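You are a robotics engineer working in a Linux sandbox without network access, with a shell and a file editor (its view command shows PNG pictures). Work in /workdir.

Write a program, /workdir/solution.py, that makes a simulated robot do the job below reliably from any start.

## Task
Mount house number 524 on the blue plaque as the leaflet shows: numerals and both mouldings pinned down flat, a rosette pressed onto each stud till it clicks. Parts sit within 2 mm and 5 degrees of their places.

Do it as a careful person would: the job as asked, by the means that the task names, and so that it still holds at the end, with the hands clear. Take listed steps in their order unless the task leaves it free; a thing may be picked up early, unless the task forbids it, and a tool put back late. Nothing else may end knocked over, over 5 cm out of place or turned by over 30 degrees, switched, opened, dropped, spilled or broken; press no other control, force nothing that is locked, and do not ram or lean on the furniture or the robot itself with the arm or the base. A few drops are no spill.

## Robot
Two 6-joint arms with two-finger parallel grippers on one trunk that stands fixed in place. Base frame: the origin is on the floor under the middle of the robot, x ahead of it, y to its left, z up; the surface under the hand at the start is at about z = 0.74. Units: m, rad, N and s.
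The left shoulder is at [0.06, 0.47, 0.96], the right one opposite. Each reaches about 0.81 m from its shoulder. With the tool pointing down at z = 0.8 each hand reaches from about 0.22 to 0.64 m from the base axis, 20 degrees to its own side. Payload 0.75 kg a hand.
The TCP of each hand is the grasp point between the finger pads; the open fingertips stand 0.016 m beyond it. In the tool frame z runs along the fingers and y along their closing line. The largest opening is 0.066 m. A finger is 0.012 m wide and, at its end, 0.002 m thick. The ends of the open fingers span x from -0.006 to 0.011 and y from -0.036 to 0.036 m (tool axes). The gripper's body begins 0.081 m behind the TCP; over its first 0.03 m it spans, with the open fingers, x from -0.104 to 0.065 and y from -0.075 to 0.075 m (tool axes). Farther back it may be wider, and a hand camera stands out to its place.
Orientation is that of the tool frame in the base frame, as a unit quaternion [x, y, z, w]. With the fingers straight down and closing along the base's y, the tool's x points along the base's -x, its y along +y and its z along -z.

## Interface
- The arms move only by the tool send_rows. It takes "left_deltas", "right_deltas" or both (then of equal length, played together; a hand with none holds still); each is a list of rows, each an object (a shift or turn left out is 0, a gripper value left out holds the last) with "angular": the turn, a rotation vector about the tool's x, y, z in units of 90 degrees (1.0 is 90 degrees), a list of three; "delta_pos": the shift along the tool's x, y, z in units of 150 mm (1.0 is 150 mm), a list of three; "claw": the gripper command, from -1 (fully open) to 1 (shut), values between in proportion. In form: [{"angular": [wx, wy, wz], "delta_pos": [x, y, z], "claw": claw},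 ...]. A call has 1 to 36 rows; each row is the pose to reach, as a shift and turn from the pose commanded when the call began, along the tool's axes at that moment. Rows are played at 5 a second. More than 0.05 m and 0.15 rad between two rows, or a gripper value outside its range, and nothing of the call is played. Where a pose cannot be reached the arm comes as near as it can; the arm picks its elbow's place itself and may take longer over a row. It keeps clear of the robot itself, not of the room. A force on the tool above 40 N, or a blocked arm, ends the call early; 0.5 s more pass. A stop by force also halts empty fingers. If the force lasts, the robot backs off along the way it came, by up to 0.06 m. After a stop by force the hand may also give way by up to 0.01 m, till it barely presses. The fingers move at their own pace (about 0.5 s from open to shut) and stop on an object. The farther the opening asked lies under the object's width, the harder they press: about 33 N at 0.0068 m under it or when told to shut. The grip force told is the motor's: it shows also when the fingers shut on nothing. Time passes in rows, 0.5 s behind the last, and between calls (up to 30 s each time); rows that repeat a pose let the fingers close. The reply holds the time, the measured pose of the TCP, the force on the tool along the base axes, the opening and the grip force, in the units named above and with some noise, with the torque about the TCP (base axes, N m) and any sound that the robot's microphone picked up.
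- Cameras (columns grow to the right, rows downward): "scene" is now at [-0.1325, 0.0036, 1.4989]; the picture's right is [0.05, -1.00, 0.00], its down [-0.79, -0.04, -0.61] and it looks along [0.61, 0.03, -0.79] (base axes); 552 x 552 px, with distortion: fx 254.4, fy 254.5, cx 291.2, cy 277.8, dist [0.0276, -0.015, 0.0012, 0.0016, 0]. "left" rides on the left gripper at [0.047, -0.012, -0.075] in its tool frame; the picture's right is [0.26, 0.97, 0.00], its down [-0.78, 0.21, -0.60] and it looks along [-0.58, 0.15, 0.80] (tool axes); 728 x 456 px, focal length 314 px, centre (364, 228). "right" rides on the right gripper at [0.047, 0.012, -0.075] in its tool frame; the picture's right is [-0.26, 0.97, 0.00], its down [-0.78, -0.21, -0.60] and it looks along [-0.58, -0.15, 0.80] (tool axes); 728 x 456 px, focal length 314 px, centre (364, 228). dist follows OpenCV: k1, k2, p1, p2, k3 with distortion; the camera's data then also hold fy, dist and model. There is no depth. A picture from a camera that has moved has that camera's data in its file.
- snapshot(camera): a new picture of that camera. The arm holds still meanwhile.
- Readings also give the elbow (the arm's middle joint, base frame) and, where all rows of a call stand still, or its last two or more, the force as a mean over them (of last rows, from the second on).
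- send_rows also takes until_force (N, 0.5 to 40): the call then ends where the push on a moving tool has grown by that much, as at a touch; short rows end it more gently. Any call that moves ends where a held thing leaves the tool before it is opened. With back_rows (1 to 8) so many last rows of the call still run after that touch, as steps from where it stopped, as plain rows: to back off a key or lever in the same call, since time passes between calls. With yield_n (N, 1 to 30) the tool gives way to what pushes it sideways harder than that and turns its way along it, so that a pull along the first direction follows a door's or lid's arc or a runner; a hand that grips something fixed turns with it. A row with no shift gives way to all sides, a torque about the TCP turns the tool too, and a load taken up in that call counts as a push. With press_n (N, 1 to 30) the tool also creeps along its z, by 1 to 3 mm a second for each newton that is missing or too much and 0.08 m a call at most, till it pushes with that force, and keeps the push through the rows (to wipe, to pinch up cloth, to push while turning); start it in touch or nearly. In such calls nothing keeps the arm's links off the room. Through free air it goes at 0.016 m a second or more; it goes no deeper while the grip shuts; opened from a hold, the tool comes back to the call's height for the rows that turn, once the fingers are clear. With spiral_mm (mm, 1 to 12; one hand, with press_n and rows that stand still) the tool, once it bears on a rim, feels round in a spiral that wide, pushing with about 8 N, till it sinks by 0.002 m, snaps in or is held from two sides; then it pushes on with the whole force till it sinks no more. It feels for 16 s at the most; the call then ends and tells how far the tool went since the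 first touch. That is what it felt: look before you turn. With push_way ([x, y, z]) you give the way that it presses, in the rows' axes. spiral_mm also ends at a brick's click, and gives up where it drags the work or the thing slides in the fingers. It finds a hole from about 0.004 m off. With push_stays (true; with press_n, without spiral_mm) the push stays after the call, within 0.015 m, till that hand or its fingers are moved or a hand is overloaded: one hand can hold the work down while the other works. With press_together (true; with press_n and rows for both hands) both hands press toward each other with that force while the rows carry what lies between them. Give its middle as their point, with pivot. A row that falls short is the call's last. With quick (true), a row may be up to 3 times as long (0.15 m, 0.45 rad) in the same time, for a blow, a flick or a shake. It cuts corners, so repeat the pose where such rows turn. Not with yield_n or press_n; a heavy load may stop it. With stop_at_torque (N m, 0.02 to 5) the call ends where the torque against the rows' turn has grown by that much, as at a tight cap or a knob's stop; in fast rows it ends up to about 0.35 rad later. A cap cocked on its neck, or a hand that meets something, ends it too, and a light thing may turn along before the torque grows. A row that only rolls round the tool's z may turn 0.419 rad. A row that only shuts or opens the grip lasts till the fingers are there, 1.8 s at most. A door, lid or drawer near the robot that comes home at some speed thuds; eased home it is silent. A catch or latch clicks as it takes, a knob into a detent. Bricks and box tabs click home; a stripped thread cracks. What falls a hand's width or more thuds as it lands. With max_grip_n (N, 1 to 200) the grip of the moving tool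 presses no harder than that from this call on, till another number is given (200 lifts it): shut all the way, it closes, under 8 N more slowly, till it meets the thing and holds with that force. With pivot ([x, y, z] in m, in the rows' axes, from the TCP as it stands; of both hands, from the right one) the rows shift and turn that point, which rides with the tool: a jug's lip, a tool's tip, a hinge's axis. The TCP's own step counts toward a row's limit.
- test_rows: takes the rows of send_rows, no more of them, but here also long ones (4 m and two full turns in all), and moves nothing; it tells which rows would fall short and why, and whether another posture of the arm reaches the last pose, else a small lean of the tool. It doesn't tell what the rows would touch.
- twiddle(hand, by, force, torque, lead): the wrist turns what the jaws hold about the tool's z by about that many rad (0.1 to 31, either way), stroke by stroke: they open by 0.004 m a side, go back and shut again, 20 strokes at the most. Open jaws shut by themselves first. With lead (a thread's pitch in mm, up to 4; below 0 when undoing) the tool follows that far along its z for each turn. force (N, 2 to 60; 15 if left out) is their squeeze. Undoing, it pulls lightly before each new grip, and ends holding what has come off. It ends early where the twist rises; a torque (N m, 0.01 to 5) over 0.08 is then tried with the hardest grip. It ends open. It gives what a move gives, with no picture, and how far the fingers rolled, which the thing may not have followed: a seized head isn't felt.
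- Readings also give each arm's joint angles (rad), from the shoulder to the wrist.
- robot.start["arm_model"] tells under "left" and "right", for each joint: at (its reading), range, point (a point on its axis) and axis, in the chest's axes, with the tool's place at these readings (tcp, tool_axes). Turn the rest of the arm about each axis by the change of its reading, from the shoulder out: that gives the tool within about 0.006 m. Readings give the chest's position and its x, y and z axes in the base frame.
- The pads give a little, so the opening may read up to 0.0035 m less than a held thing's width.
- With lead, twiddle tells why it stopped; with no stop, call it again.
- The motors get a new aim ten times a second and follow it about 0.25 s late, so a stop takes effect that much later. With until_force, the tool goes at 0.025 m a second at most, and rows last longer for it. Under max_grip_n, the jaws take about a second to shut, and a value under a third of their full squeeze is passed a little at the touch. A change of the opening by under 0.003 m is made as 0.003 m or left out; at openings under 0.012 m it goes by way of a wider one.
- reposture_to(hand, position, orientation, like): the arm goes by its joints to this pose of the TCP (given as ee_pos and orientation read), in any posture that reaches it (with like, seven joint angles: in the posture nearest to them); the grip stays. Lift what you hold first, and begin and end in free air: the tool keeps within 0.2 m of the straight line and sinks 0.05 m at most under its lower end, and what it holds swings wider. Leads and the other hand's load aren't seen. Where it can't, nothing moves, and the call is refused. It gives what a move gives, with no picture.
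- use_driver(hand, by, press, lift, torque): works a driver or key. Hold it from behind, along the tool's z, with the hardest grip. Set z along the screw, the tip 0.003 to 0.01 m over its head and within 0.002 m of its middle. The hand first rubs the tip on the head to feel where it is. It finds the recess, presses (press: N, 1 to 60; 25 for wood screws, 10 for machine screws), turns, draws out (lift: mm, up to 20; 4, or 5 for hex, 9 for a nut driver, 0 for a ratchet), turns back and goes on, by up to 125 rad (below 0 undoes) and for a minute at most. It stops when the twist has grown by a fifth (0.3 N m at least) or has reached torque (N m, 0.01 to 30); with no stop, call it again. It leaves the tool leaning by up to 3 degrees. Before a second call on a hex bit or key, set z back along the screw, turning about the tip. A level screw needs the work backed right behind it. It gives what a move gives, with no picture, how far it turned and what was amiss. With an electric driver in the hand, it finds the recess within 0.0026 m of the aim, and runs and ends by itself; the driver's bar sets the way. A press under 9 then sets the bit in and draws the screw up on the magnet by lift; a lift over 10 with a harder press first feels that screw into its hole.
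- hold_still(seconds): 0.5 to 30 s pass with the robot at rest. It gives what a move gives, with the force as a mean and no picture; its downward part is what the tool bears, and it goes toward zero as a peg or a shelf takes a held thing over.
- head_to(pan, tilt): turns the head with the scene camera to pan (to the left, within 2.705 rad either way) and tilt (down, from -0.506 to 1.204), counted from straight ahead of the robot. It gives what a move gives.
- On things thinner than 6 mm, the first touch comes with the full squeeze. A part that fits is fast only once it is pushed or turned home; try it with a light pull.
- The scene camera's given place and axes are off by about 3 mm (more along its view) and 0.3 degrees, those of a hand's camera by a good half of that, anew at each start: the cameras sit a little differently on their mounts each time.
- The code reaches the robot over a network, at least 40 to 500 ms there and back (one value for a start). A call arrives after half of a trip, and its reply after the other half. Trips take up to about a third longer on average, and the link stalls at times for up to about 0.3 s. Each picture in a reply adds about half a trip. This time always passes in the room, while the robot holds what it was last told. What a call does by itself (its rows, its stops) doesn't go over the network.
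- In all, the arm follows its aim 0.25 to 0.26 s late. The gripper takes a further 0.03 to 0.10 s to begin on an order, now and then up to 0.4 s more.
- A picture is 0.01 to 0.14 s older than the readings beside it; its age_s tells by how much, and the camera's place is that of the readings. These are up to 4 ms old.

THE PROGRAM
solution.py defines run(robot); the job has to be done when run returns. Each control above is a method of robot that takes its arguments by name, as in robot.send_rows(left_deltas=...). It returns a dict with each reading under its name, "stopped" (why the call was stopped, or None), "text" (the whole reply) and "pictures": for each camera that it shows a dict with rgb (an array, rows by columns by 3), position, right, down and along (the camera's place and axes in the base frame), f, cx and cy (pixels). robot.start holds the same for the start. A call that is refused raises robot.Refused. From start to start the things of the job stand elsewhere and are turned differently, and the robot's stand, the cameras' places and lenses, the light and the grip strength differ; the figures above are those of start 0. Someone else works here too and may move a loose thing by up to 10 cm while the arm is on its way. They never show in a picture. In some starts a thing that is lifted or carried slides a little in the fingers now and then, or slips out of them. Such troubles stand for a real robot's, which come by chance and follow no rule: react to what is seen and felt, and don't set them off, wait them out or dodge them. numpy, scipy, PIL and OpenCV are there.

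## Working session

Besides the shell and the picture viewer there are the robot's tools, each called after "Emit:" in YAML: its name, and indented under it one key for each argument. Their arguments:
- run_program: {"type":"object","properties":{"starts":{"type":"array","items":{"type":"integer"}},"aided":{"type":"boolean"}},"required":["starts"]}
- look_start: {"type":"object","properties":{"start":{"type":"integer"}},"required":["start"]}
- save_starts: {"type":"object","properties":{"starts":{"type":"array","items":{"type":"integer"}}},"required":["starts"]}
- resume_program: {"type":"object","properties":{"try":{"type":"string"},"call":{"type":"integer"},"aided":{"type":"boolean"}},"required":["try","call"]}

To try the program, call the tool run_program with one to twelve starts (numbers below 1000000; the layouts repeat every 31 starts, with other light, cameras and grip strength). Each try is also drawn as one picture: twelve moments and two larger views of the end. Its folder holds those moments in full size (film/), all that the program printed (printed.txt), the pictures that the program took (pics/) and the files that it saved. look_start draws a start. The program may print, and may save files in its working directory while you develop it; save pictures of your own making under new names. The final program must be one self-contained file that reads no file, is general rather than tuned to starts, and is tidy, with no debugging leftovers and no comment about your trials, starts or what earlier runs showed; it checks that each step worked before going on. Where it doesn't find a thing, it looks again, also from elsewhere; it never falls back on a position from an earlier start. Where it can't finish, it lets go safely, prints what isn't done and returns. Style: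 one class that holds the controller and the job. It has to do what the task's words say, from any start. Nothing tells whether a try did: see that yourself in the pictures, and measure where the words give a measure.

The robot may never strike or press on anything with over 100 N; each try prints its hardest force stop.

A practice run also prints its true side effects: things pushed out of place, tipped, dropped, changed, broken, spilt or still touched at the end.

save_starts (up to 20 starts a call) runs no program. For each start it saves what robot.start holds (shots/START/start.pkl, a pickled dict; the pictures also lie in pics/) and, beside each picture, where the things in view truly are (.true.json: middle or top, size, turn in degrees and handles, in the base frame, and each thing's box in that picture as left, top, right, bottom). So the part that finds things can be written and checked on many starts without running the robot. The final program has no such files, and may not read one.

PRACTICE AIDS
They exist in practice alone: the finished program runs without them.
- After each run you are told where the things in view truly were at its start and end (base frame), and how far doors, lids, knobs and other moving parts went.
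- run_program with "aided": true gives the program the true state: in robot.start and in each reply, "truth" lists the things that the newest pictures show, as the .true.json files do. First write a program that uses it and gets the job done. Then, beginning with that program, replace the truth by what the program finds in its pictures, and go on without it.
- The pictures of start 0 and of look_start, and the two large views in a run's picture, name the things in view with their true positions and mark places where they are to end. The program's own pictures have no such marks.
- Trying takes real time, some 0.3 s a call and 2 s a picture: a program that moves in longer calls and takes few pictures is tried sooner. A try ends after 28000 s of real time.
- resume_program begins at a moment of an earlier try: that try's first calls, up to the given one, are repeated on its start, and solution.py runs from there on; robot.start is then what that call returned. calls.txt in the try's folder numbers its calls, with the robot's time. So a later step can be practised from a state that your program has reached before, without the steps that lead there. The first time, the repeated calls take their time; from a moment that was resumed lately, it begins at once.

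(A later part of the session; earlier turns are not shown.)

View /workdir/tmp/ov0.png

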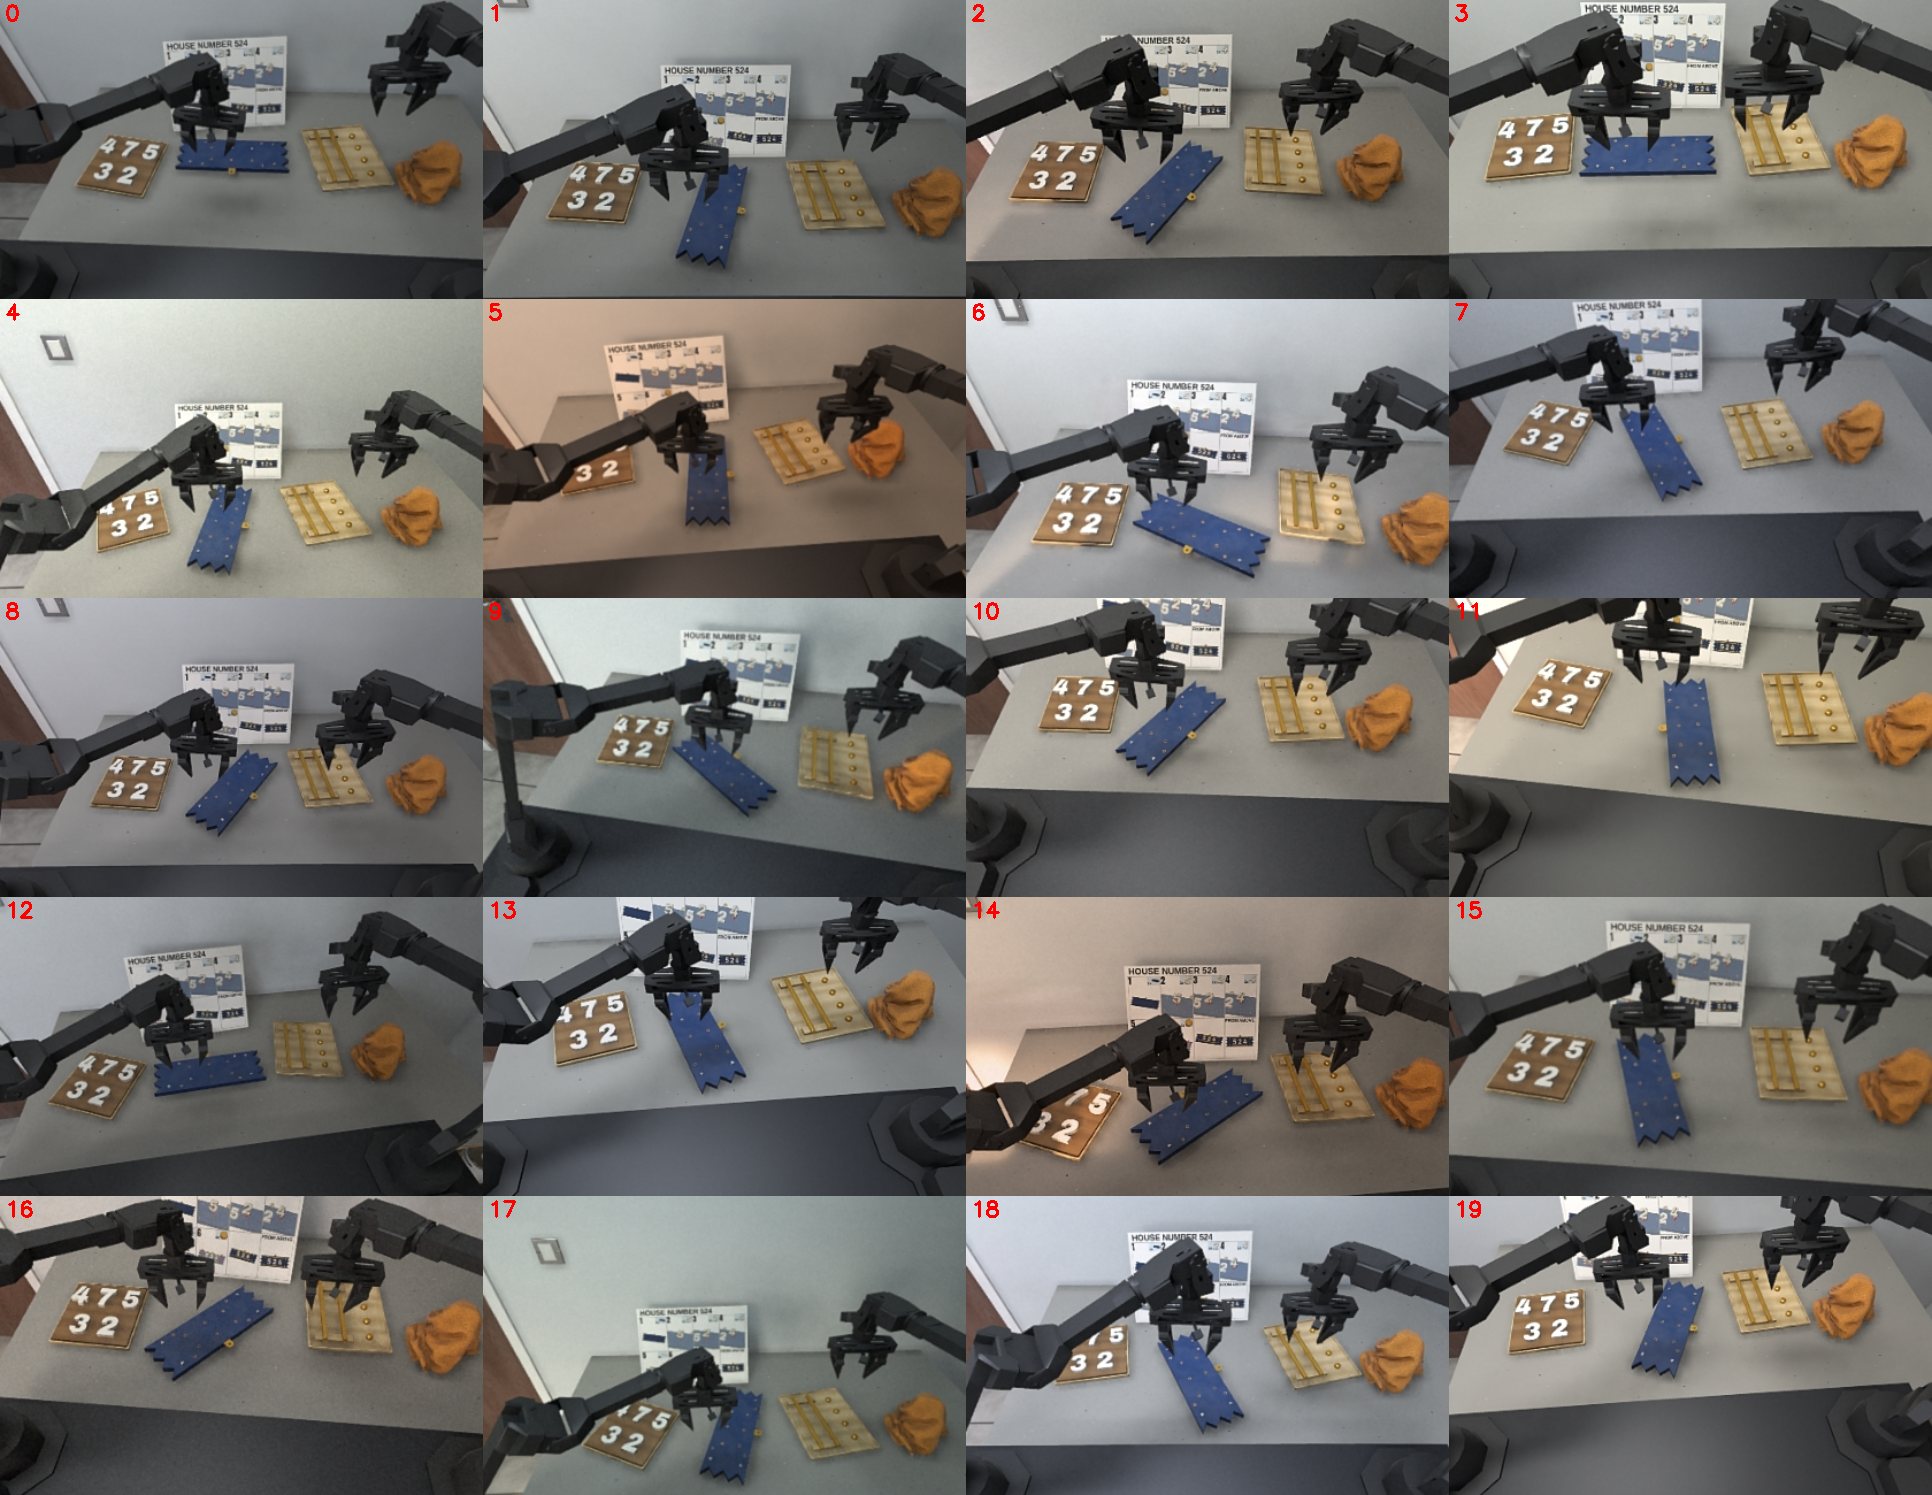

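View /workdir/tmp/ov1.png

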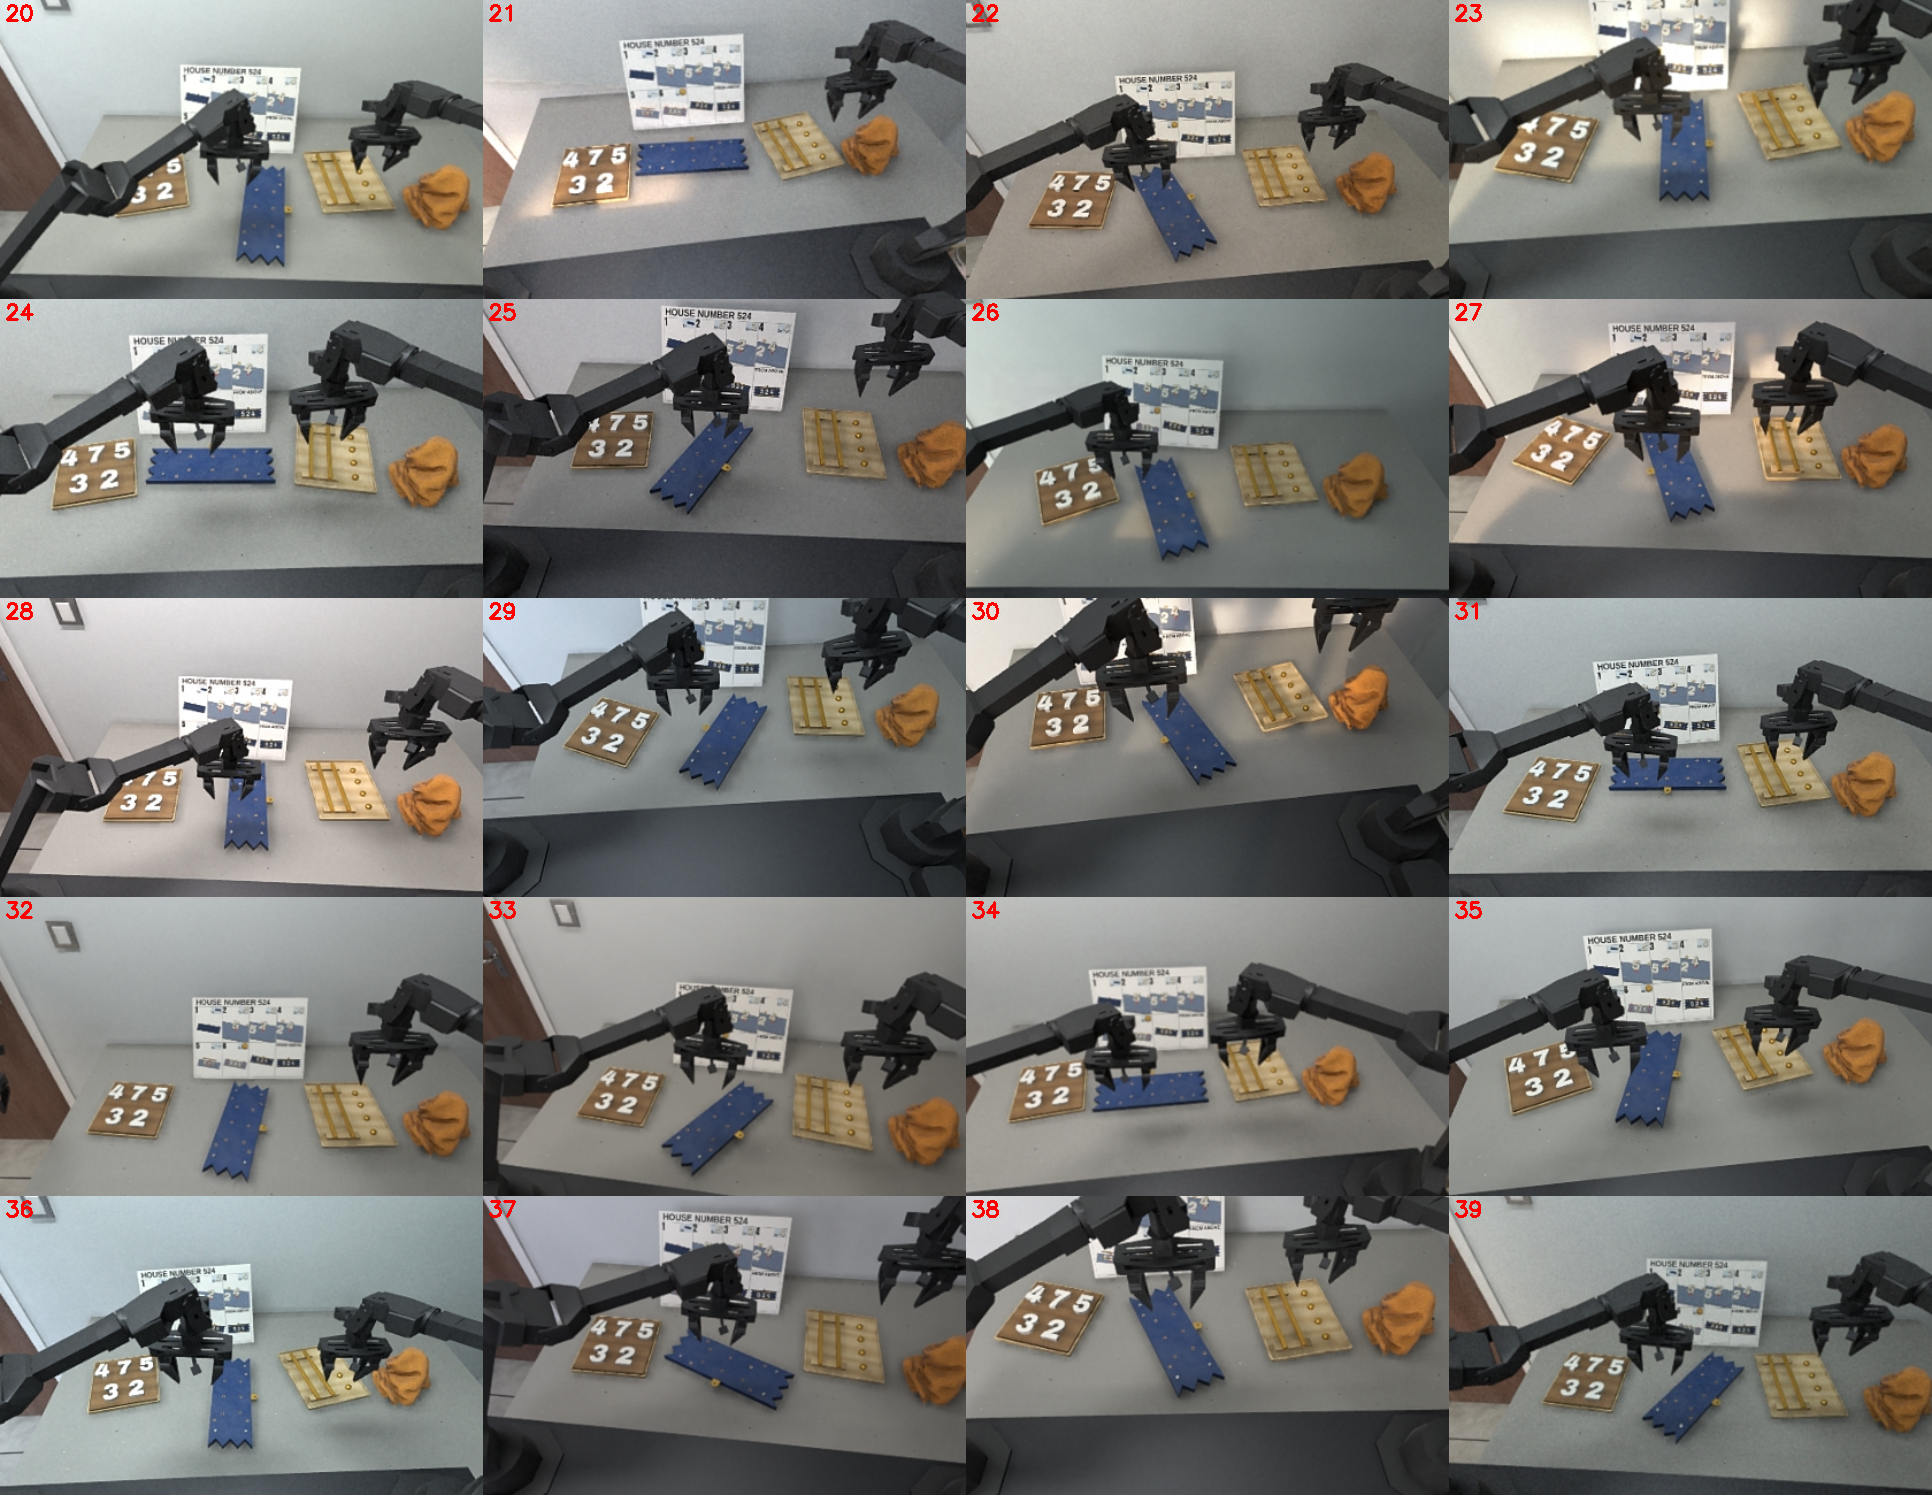

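```bash
cd /workdir; cat > base_explore.py <<'E'
import numpy as np, pickle, time
from scipy.spatial.transform import Rotation as Rot

def down(yaw=0.0, pitch=0.0):
    """tool down; yaw about base z; pitch>0 swings the fingers forward (toward -tool x)."""
    return Rot.from_euler('z', yaw, degrees=True).as_matrix() @ Rot.from_euler('y', -pitch, degrees=True).as_matrix() @ np.diag([-1., 1, -1])

class Ex:
    def __init__(s, robot):
        s.r = robot; s.last = robot.start; s.cmd = {}; s.log = []
        for h in ('left', 'right'):
            s.cmd[h] = (np.array(s.last[h+'_ee_pos']), Rot.from_quat(s.last[h+'_orientation']).as_matrix())
    def keep(s, r, tag=''):
        s.log.append((tag, r))
        if 'left_ee_pos' in r: s.last = r
        return r
    def show(s, h):
        p, R = s.cmd[h]; r = s.last
        Rm = Rot.from_quat(r[h+'_orientation']).as_matrix()
        print(h, 't', r['t'], 'cmd', p.round(4), 'err mm', ((np.array(r[h+'_ee_pos'])-p)*1e3).round(1), 'rot', np.degrees(Rot.from_matrix(Rm@R.T).as_rotvec()).round(2), 'F', r[h+'_contact_force'], 'gap', r[h+'_finger_gap'], r[h+'_grasp_force'], r['stopped'])
    def move(s, h, p, R=None, claw=None, step=0.03, hold=1, n=None, **kw):
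        p0, R0 = s.cmd[h]; p = np.array(p, float); R = R0 if R is None else R
        d = R0.T@(p-p0); w = Rot.from_matrix(R0.T@R).as_rotvec()
        n = n or int(max(1, np.ceil(np.linalg.norm(d)/step), np.ceil(np.linalg.norm(w)/0.12)))
        rows = []
        for i in list(range(1, n+1))+[n]*hold:
            row = dict(delta_pos=(d*i/n/0.15).tolist(), angular=(w*i/n/(np.pi/2)).tolist())
            if claw is not None: row['claw'] = claw
            rows.append(row)
        r = s.keep(s.r.send_rows(**{h+'_deltas': rows}, **kw), 'move')
        s.cmd[h] = (p, R); s.show(h)
        return r
    def snap(s, c):
        return s.keep(s.r.snapshot(camera=c), 'snap')
    def save(s):
        pickle.dump(s.log, open('log.pkl', 'wb'))
E
cat base_explore.py > solution.py; cat >> solution.py <<'E'
def run(robot):
    e = Ex(robot)
    print([m for m in dir(robot) if not m.startswith('_')])
    r = e.move('left', [0.55, 0.03, 0.98], down(0, 45))
    print(r['text']); print(r.keys()); print(r['pictures'].keys())
    r = e.snap('left'); print(r['text']); print(r.keys())
    e.move('left', [0.66, 0.10, 0.96], down(0, 40)); e.snap('left')
    e.move('left', [0.66, -0.02, 0.96], down(0, 40)); e.snap('left')
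    e.move('left', [0.66, -0.02, 0.88], down(0, 40)); e.snap('left')
    e.move('left', [0.66, 0.10, 0.88], down(0, 40)); e.snap('left')
    e.move('left', [0.52, 0.03, 0.90], down(0, 0)); e.snap('left')
    e.move('left', [0.52, 0.12, 0.82], down(0, 0)); e.snap('left')
    e.move('left', [0.52, 0.32, 0.86], down(0, 0)); e.snap('left')
    e.move('left', [0.545, 0.316, 0.80], down(0, 0)); e.snap('left')
    e.move('left', [0.45, 0.37, 0.80], down(0, 0)); e.snap('left')
    e.move('left', [0.45, 0.37, 0.95], down(0, 0))
    e.move('right', [0.52, -0.34, 0.88], down(0, 0)); e.snap('right')
    e.move('right', [0.50, -0.418, 0.79], down(0, 0)); e.snap('right')
    e.move('right', [0.47, -0.30, 0.80], down(0, 0)); e.snap('right')
    e.move('right', [0.55, -0.30, 0.81], down(60, 20)); e.snap('right')
    e.move('right', [0.5, -0.30, 0.95], down(0, 0))
    e.save()
E
```

```text
(no output)
```

Emit:
run_program:
  starts: [0]
  aided: true

```text
start 0: the program ran to its end; ended at 31 s after 30 calls; force stops 0; side effects: none; picture: runs/004_start0/film.png
truly, at the start (base frame, m): blue house plaque middle [0.549, 0.036, 0.752], turned 90.0 degrees; numeral five middle [0.551, 0.316, 0.755], turned -99.0 degrees; numeral two middle [0.448, 0.369, 0.755], turned -99.0 degrees; numeral four middle [0.575, 0.47, 0.755], turned -99.0 degrees; gold moulding middle [0.567, -0.276, 0.755], turned 9.0 degrees; gold moulding middle [0.575, -0.331, 0.755], turned 9.0 degrees; gold rosette middle [0.5, -0.418, 0.75], turned 99.0 degrees; gold rosette middle [0.558, -0.409, 0.75], turned 99.0 degrees; gold rosette middle [0.615, -0.4, 0.75], turned 99.0 degrees; gold rosette middle [0.673, -0.392, 0.75], turned 99.0 degrees; trim tray middle [0.578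, -0.345, 0.747], turned -81.0 degrees; orange t-shirt middle [0.497, -0.59, 0.775], its own corners (two of the hem, then the upper outer ends) [[0.416, -0.585, 0.742], [0.492, -0.567, 0.741], [0.513, -0.688, 0.741], [0.436, -0.517, 0.743]], the middle of its top edge [0.589, -0.643, 0.742], 17% lying open; numeral tray middle [0.509, 0.402, 0.747], turned -99.0 degrees
truly, at the end (base frame, m): blue house plaque middle [0.549, 0.036, 0.752], turned 90.0 degrees; numeral five middle [0.551, 0.316, 0.755], turned -99.0 degrees; numeral two middle [0.448, 0.369, 0.755], turned -99.0 degrees; numeral four middle [0.575, 0.47, 0.755], turned -99.0 degrees; gold moulding middle [0.567, -0.276, 0.755], turned 9.0 degrees; gold moulding middle [0.575, -0.331, 0.755], turned 9.0 degrees; gold rosette middle [0.5, -0.418, 0.75], turned 99.0 degrees; gold rosette middle [0.558, -0.409, 0.75], turned 99.0 degrees; gold rosette middle [0.615, -0.4, 0.75], turned 99.0 degrees; gold rosette middle [0.673, -0.392, 0.75], turned 99.0 degrees; numeral three middle [0.461, 0.452, 0.755], turned -99.0 degrees; trim tray middle [0.578, -0.345, 0.747], turned -81.0 degrees; numeral tray middle [0.509, 0.402, 0.747], turned -99.0 degrees; numeral seven middle [0.563, 0.393, 0.755], turned -99.0 degrees; orange t-shirt middle [0.497, -0.59, 0.775], its own corners (two of the hem, then the upper outer ends) [[0.416, -0.585, 0.742], [0.492, -0.567, 0.741], [0.513, -0.688, 0.741], [0.436, -0.517, 0.743]], the middle of its top edge [0.589, -0.643, 0.742], 17% lying open
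1.0, 0.0, 0.0], [0.0, 1.0, 0.0], [0.0, 0.0, 1.0]]
head pan, tilt: [0.049, 0.916]
dict_keys(['stopped', 'text', 't', 'left_ee_pos', 'left_orientation', 'left_contact_force', 'left_ft_torque', 'left_finger_gap', 'left_grasp_force', 'left_joint angles', 'left_elbow', 'right_ee_pos', 'right_orientation', 'right_contact_force', 'right_ft_torque', 'right_finger_gap', 'right_grasp_force', 'right_joint angles', 'right_elbow', "left joints allow a turn about the tool's z of", 'chest position', 'chest axes', 'head pan, tilt', 'truth', 'pictures'])
dict_keys([])
taken
dict_keys(['stopped', 'text', 'taken', 'truth', 'pictures'])
left t 3.9 cmd [0.66 0.1  0.96] err mm [-30.  -15.9   4.1] rot [-0.29 -0.86  0.14] F [-10.5, 10.9, -1.0] gap 0.0661 0.0 None
left t 4.7 cmd [ 0.66 -0.02  0.96] err mm [-31.  101.1   5.5] rot [-0.4  -1.11  0.1 ] F [-7.7, 7.6, 0.6] gap 0.0661 0.0 None
left t 6.2 cmd [ 0.66 -0.02  0.88] err mm [-28.3  99.   -0.6] rot [-0.04 -0.5   0.11] F [12.4, -11.0, 1.4] gap 0.0661 0.0 None
left t 8.1 cmd [0.66 0.1  0.88] err mm [-28.9  98.6  -9.6] rot [-0.12  0.12  0.32] F [14.9, -9.3, -4.0] gap 0.0661 0.0 None
left t 10.1 cmd [0.52 0.03 0.9 ] err mm [-30.3 102.1   6.4] rot [-0.34 -1.49 -0.11] F [-14.0, 10.0, -2.7] gap 0.0661 0.0 None
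left t 12.0 cmd [0.52 0.12 0.82] err mm [-29.2 101.1  -6.6] rot [ 0.23 -0.46  0.  ] F [13.4, -7.7, -4.0] gap 0.0661 0.0 None
left t 14.3 cmd [0.52 0.32 0.86] err mm [-31.2  97.3  -5.9] rot [-0.8  -0.57  0.  ] F [11.5, -1.4, -3.1] gap 0.0661 0.0 None
left t 15.8 cmd [0.545 0.316 0.8  ] err mm [-33.1  97.4   2.6] rot [-0.8  -1.03  0.  ] F [-9.7, 1.3, 3.1] gap 0.0661 0.0 None
left t 17.5 cmd [0.45 0.37 0.8 ] err mm [-29.6  95.1  -8.9] rot [-1.03 -0.57 -0.11] F [9.5, -0.3, -5.3] gap 0.0661 0.1 None
left t 19.3 cmd [0.45 0.37 0.95] err mm [-34.9  94.8  -8.2] rot [-1.26 -0.34 -0.46] F [-0.7, -0.8, -6.0] gap 0.0661 0.0 None
right t 21.5 cmd [ 0.52 -0.34  0.88] err mm [-3.   1.   0.4] rot [0.   0.46 0.23] F [-10.2, -2.5, 1.0] gap 0.0661 0.1 None
right t 23.4 cmd [ 0.5   -0.418  0.79 ] err mm [3.3 2.1 5.7] rot [ 0.34 -0.34  0.11] F [2.3, 1.5, 3.3] gap 0.0661 0.1 None
right t 25.2 cmd [ 0.47 -0.3   0.8 ] err mm [-5.3 -3.  -7. ] rot [-0.46  1.26  0.34] F [1.1, 0.2, -5.8] gap 0.0661 0.1 None
right t 28.1 cmd [ 0.55 -0.3   0.81] err mm [-1.1 -0.5  2.1] rot [ 0.03 -0.08  0.2 ] F [-10.6, -2.0, 1.3] gap 0.0661 0.1 None
right t 31.0 cmd [ 0.5  -0.3   0.95] err mm [ -2.3  -0.4 -10.2] rot [-0.46  1.03  0.23] F [2.9, 0.3, -5.3] gap 0.0661 0.0 None
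```

```bash
cd /workdir; ls runs/004_start0 runs/004_start0/pics | head -70; head -c 2500 runs/004_start0/printed.txt; cat runs/004_start0/calls.txt | cut -c1-300 | head -12; python3 -c "
import pickle
L=pickle.load(open('runs/004_start0/log.pkl','rb'))
print(L[2][1]['text']); print(L[4][1]['text']); print(L[1][1]['truth'][:2]); print(L[0][1]['truth'])
"
```

```text
runs/004_start0:
calls.txt
film
film.png
log.pkl
pics
printed.txt
solution.py

runs/004_start0/pics:
000_left.json
000_left.png
000_right.json
000_right.png
000_scene.json
000_scene.png
002_left.json
002_left.png
004_left.json
004_left.png
006_left.json
006_left.png
009_left.json
009_left.png
011_left.json
011_left.png
013_left.json
013_left.png
016_left.json
016_left.png
018_left.json
018_left.png
020_left.json
020_left.png
023_left.json
023_left.png
026_right.json
026_right.png
029_right.json
029_right.png
031_right.json
031_right.png
033_right.json
033_right.png
['Refused', 'start']
left t 2.4 cmd [0.55 0.03 0.98] err mm [-2.1  0.3 -0.3] rot [0.11 0.48 0.04] F [-12.3, 15.6, -2.9] gap 0.0661 0.0 None
t: 2.4
left_ee_pos: [0.5479, 0.0303, 0.9797]
left_orientation: [0.0, 0.926, 0.001, 0.379]
left_contact_force: [-12.3, 15.6, -2.9]
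left_ft_torque: [-0.05, 0.09, 0.0]
left_finger_gap: 0.0661
left_grasp_force: 0.0
left_joint angles: [0.902, 0.826, 0.0, 0.737, -0.654, 1.129, 1.049]
left_elbow: [0.2221, 0.2651, 1.12]
right_ee_pos: [0.4391, -0.3388, 1.0537]
right_orientation: [-0.001, 1.0, -0.001, -0.007]
right_contact_force: [1.0, 1.3, 1.2]
right_ft_torque: [-0.1, -0.02, -0.02]
right_finger_gap: 0.0661
right_grasp_force: 0.0
right_joint angles: [0.332, 0.15, 0.0, 1.401, 0.003, 1.604, 0.328]
right_elbow: [0.158, -0.4358, 1.248]
left joints allow a turn about the tool's z of: [4.014, -1.92]
chest position: [0.0, 0.0001, 0.96]
chest axes: [[1.0, 0.0, 0.0], [0.0, 1.0, 0.0], [0.0, 0.0, 1.0]]
head pan, tilt: [0.049, 0.916]
dict_keys(['stopped', 'text', 't', 'left_ee_pos', 'left_orientation', 'left_contact_force', 'left_ft_torque', 'left_finger_gap', 'left_grasp_force', 'left_joint angles', 'left_elbow', 'right_ee_pos', 'right_orientation', 'right_contact_force', 'right_ft_torque', 'right_finger_gap', 'right_grasp_force', 'right_joint angles', 'right_elbow', "left joints allow a turn about the tool's z of", 'chest position', 'chest axes', 'head pan, tilt', 'truth', 'pictures'])
dict_keys([])
taken
dict_keys(['stopped', 'text', 'taken', 'truth', 'pictures'])
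left t 3.9 cmd [0.66 0.1  0.96] err mm [-30.  -15.9   4.1] rot [-0.29 -0.86  0.14] F [-10.5, 10.9, -1.0] gap 0.0661 0.0 None
left t 4.7 cmd [ 0.66 -0.02  0.96] err mm [-31.  101.1   5.5] rot [-0.4  -1.11  0.1 ] F [-7.7, 7.6, 0.6] gap 0.0661 0.0 None
left t 6.2 cmd [ 0.66 -0.02  0.88] err mm [-28.3  99.   -0.6] rot [-0.04 -0.5   0.11] F [12.4, -11.0, 1.4] gap 0.0661 0.0 None
left t 8.1 cmd [0.66 0.1  0.88] err mm [-28.9  98.6  -9.6] rot [-0.12  0.12  0.32] F [14.9, -9.3, -4.0] gap 0.0661 0.0 None
left t 10.1 cmd [0.52 0.03 0.9 ] err mm [-30.3 102.1   6.4] rot [-0.34 -1.49 -0.11] F [-14.0, 10.0, -2.7] gap 0.0661 0.0 None
left t 12.0 cmd [0.52 0.12 0.82] err mm [-29.2 101.1  -6.6] rot [ 0.23 -0.46  0.  ] F [13.4, -7.7, -4.0] gap 0.0661 0.0 None
left t 14.3 cmd [0.52 0.32 0.86] err mm [-31.2  97.3  -5.9] rot [-0.8  -0.57  0.  ] F [11.5, -1.4, -3.1] gap 0.0661 0.0 None
left t 15.8 cmd [0.545 0.316 0.8  ] err mm [-33.1  97.4   2.6] rot [-0.8  -1.03  0.  ] F [-9.7, 1.3, 3.1] gap 0.0661 2.4 s send_rows
2 2.5 s snapshot
3 3.9 s send_rows
4 3.9 s snapshot
5 4.7 s send_rows
6 4.8 s snapshot
7 6.2 s send_rows
8 6.2 s snapshot
9 8.1 s send_rows
10 8.1 s snapshot
11 10.1 s send_rows
12 10.2 s snapshot
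t: 3.9
left_ee_pos: [0.63, 0.0841, 0.9641]
left_orientation: [-0.002, 0.937, -0.002, 0.349]
left_contact_force: [-10.5, 10.9, -1.0]
left_ft_torque: [-0.14, -0.25, -0.08]
left_finger_gap: 0.0661
left_grasp_force: 0.0
left_joint angles: [0.721, 1.049, 0.0, 0.328, -0.473, 1.225, 0.763]
left_elbow: [0.278, 0.2791, 1.0578]
left hand out of reach, approached as far as the arm can: row 4 (row 4: the arm is stretched; short by 0.009 m and 0.0 rad)
right_ee_pos: [0.4391, -0.3389, 1.0536]
right_orientation: [-0.001, 1.0, -0.001, -0.007]
right_contact_force: [1.5, 0.8, 0.6]
right_ft_torque: [-0.05, -0.02, -0.03]
right_finger_gap: 0.0661
right_grasp_force: 0.2
right_joint angles: [0.332, 0.15, 0.0, 1.401, 0.003, 1.604, 0.328]
right_elbow: [0.158, -0.4358, 1.248]
left joints allow a turn about the tool's z of: [3.84, -2.269]
chest position: [0.0, 0.0001, 0.96]
chest axes: [[1.0, 0.0, 0.0], [0.0, 1.0, 0.0], [0.0, 0.0, 1.0]]
head pan, tilt: [0.049, 0.916]
t: 4.7
left_ee_pos: [0.629, 0.0811, 0.9655]
left_orientation: [-0.002, 0.936, -0.003, 0.351]
left_contact_force: [-7.7, 7.6, 0.6]
left_ft_torque: [-0.15, -0.23, -0.09]
left_finger_gap: 0.0661
left_grasp_force: 0.0
left_joint angles: [0.724, 1.073, 0.0, 0.279, -0.473, 1.246, 0.756]
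left_elbow: [0.279, 0.276, 1.0509]
left hand out of reach, approached as far as the arm can: row 1 (row 1: the arm is stretched; short by 0.021 m and 0.0 rad)
right_ee_pos: [0.4391, -0.3389, 1.0536]
right_orientation: [-0.001, 1.0, -0.001, -0.007]
right_contact_force: [1.5, 0.2, 0.3]
right_ft_torque: [-0.08, 0.0, 0.01]
right_finger_gap: 0.0661
right_grasp_force: 0.0
right_joint angles: [0.332, 0.15, 0.0, 1.401, 0.003, 1.604, 0.328]
right_elbow: [0.158, -0.4358, 1.248]
left joints allow a turn about the tool's z of: [3.84, -2.269]
chest position: [0.0, 0.0001, 0.96]
chest axes: [[1.0, 0.0, 0.0], [0.0, 1.0, 0.0], [0.0, 0.0, 1.0]]
head pan, tilt: [0.049, 0.916]
[{'name': 'blue house plaque', 'centre': [0.549, 0.036, 0.752], 'size': [0.38, 0.154, 0.024], 'yaw': 90.0, 'tilt': 0, 'foot_top_z': [0.74, 0.764]}, {'name': 'numeral five', 'centre': [0.551, 0.316, 0.755], 'size': [0.047, 0.068, 0.02], 'yaw': -99.0, 'tilt': 0, 'foot_top_z': [0.745, 0.765]}]
[{'name': 'blue house plaque', 'centre': [0.549, 0.036, 0.752], 'size': [0.38, 0.154, 0.024], 'yaw': 90.0, 'tilt': 0, 'foot_top_z': [0.74, 0.764]}, {'name': 'numeral five', 'centre': [0.551, 0.316, 0.755], 'size': [0.047, 0.068, 0.02], 'yaw': -99.0, 'tilt': 0, 'foot_top_z': [0.745, 0.765]}, {'name': 'numeral two', 'centre': [0.448, 0.369, 0.755], 'size': [0.047, 0.068, 0.02], 'yaw': -99.0, 'tilt': 0, 'foot_top_z': [0.745, 0.765]}, {'name': 'numeral four', 'centre': [0.575, 0.47, 0.755], 'size': [0.047, 0.068, 0.02], 'yaw': -99.0, 'tilt': 0, 'foot_top_z': [0.745, 0.765]}, {'name': 'gold moulding', 'centre': [0.567, -0.276, 0.755], 'size': [0.23, 0.012, 0.02], 'yaw': 9.0, 'tilt': 0, 'foot_top_z': [0.745, 0.765]}, {'name': 'gold moulding', 'centre': [0.575, -0.331, 0.755], 'size': [0.23, 0.012, 0.02], 'yaw': 9.0, 'tilt': 0, 'foot_top_z':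 [0.745, 0.765]}, {'name': 'gold rosette', 'centre': [0.5, -0.418, 0.75], 'size': [0.02, 0.02, 0.012], 'yaw': 99.0, 'tilt': 0, 'foot_top_z': [0.744, 0.756]}, {'name': 'gold rosette', 'centre': [0.558, -0.409, 0.75], 'size': [0.02, 0.02, 0.012], 'yaw': 99.0, 'tilt': 0, 'foot_top_z': [0.744, 0.756]}, {'name': 'gold rosette', 'centre': [0.615, -0.4, 0.75], 'size': [0.02, 0.02, 0.012], 'yaw': 99.0, 'tilt': 0, 'foot_top_z': [0.744, 0.756]}, {'name': 'gold rosette', 'centre': [0.673, -0.392, 0.75], 'size': [0.02, 0.02, 0.012], 'yaw': 99.0, 'tilt': 0, 'foot_top_z': [0.744, 0.756]}, {'name': 'house number leaflet', 'centre': [0.801, 0.067, 0.873], 'size': [0.42, 0.193, 0.265], 'yaw': -83.0, 'tilt': 0, 'foot_top_z': [0.74, 1.005]}, {'name': 'trim tray', 'centre': [0.578, -0.345, 0.747], 'size': [0.23, 0.28, 0.015], 'yaw': -81.0, 'tilt': 0, 'foot_top_z': [0.74, 0.754]}, {'name': 'orange t-shirt', 'centre': [0.497, -0.59, 0.775], 'corners': [[0.388, -0.522, 0.744], [0.469, -0.69, 0.746], [0.599, -0.653, 0.747], [0.535, -0.505, 0.75]], 'top_z': 0.867, 'own_corners': [[0.416, -0.585, 0.742], [0.492, -0.567, 0.741], [0.513, -0.688, 0.741], [0.436, -0.517, 0.743]], 'lies_open': 0.17, 'neck': [0.589, -0.643, 0.742]}, {'name': 'numeral seven', 'centre': [0.563, 0.393, 0.755], 'size': [0.047, 0.068, 0.02], 'yaw': -99.0, 'tilt': 0, 'foot_top_z': [0.745, 0.765]}, {'name': 'numeral tray', 'centre': [0.509, 0.402, 0.747], 'size': [0.23, 0.24, 0.015], 'yaw': -99.0, 'tilt': 0, 'foot_top_z': [0.74, 0.754]}]
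```

```bash
cd /workdir; cat > tmp/mont.py <<'E'
import sys, cv2, numpy as np
# mont.py out cols scale files...
out, cols, sc = sys.argv[1], int(sys.argv[2]), float(sys.argv[3])
ims=[]
for f in sys.argv[4:]:
    im=cv2.imread(f)
    if 'scene' not in f and 'pics' in f: im=im[::-1,::-1].copy()
    im=cv2.resize(im,None,fx=sc,fy=sc,interpolation=cv2.INTER_CUBIC if sc>1 else cv2.INTER_AREA)
    cv2.putText(im,f.split('/')[-1][:-4],(5,18),0,0.55,(0,0,255),2)
    ims.append(im)
H=max(i.shape[0] for i in ims); W=max(i.shape[1] for i in ims)
ims=[cv2.copyMakeBorder(i,0,H-i.shape[0],0,W-i.shape[1],0) for i in ims]
while len(ims)%cols: ims.append(np.zeros_like(ims[0]))
cv2.imwrite(out,np.vstack([np.hstack(ims[i:i+cols]) for i in range(0,len(ims),cols)]))
E
P=runs/004_start0/pics; python3 tmp/mont.py tmp/m.png 2 1 $P/002_left.png $P/004_left.png $P/009_left.png $P/013_left.png $P/018_left.png $P/020_left.png;  python3 tmp/mont.py tmp/m2.png 2 1 $P/026_right.png $P/029_right.png $P/031_right.png $P/033_right.png
```

```text
(no output)
```

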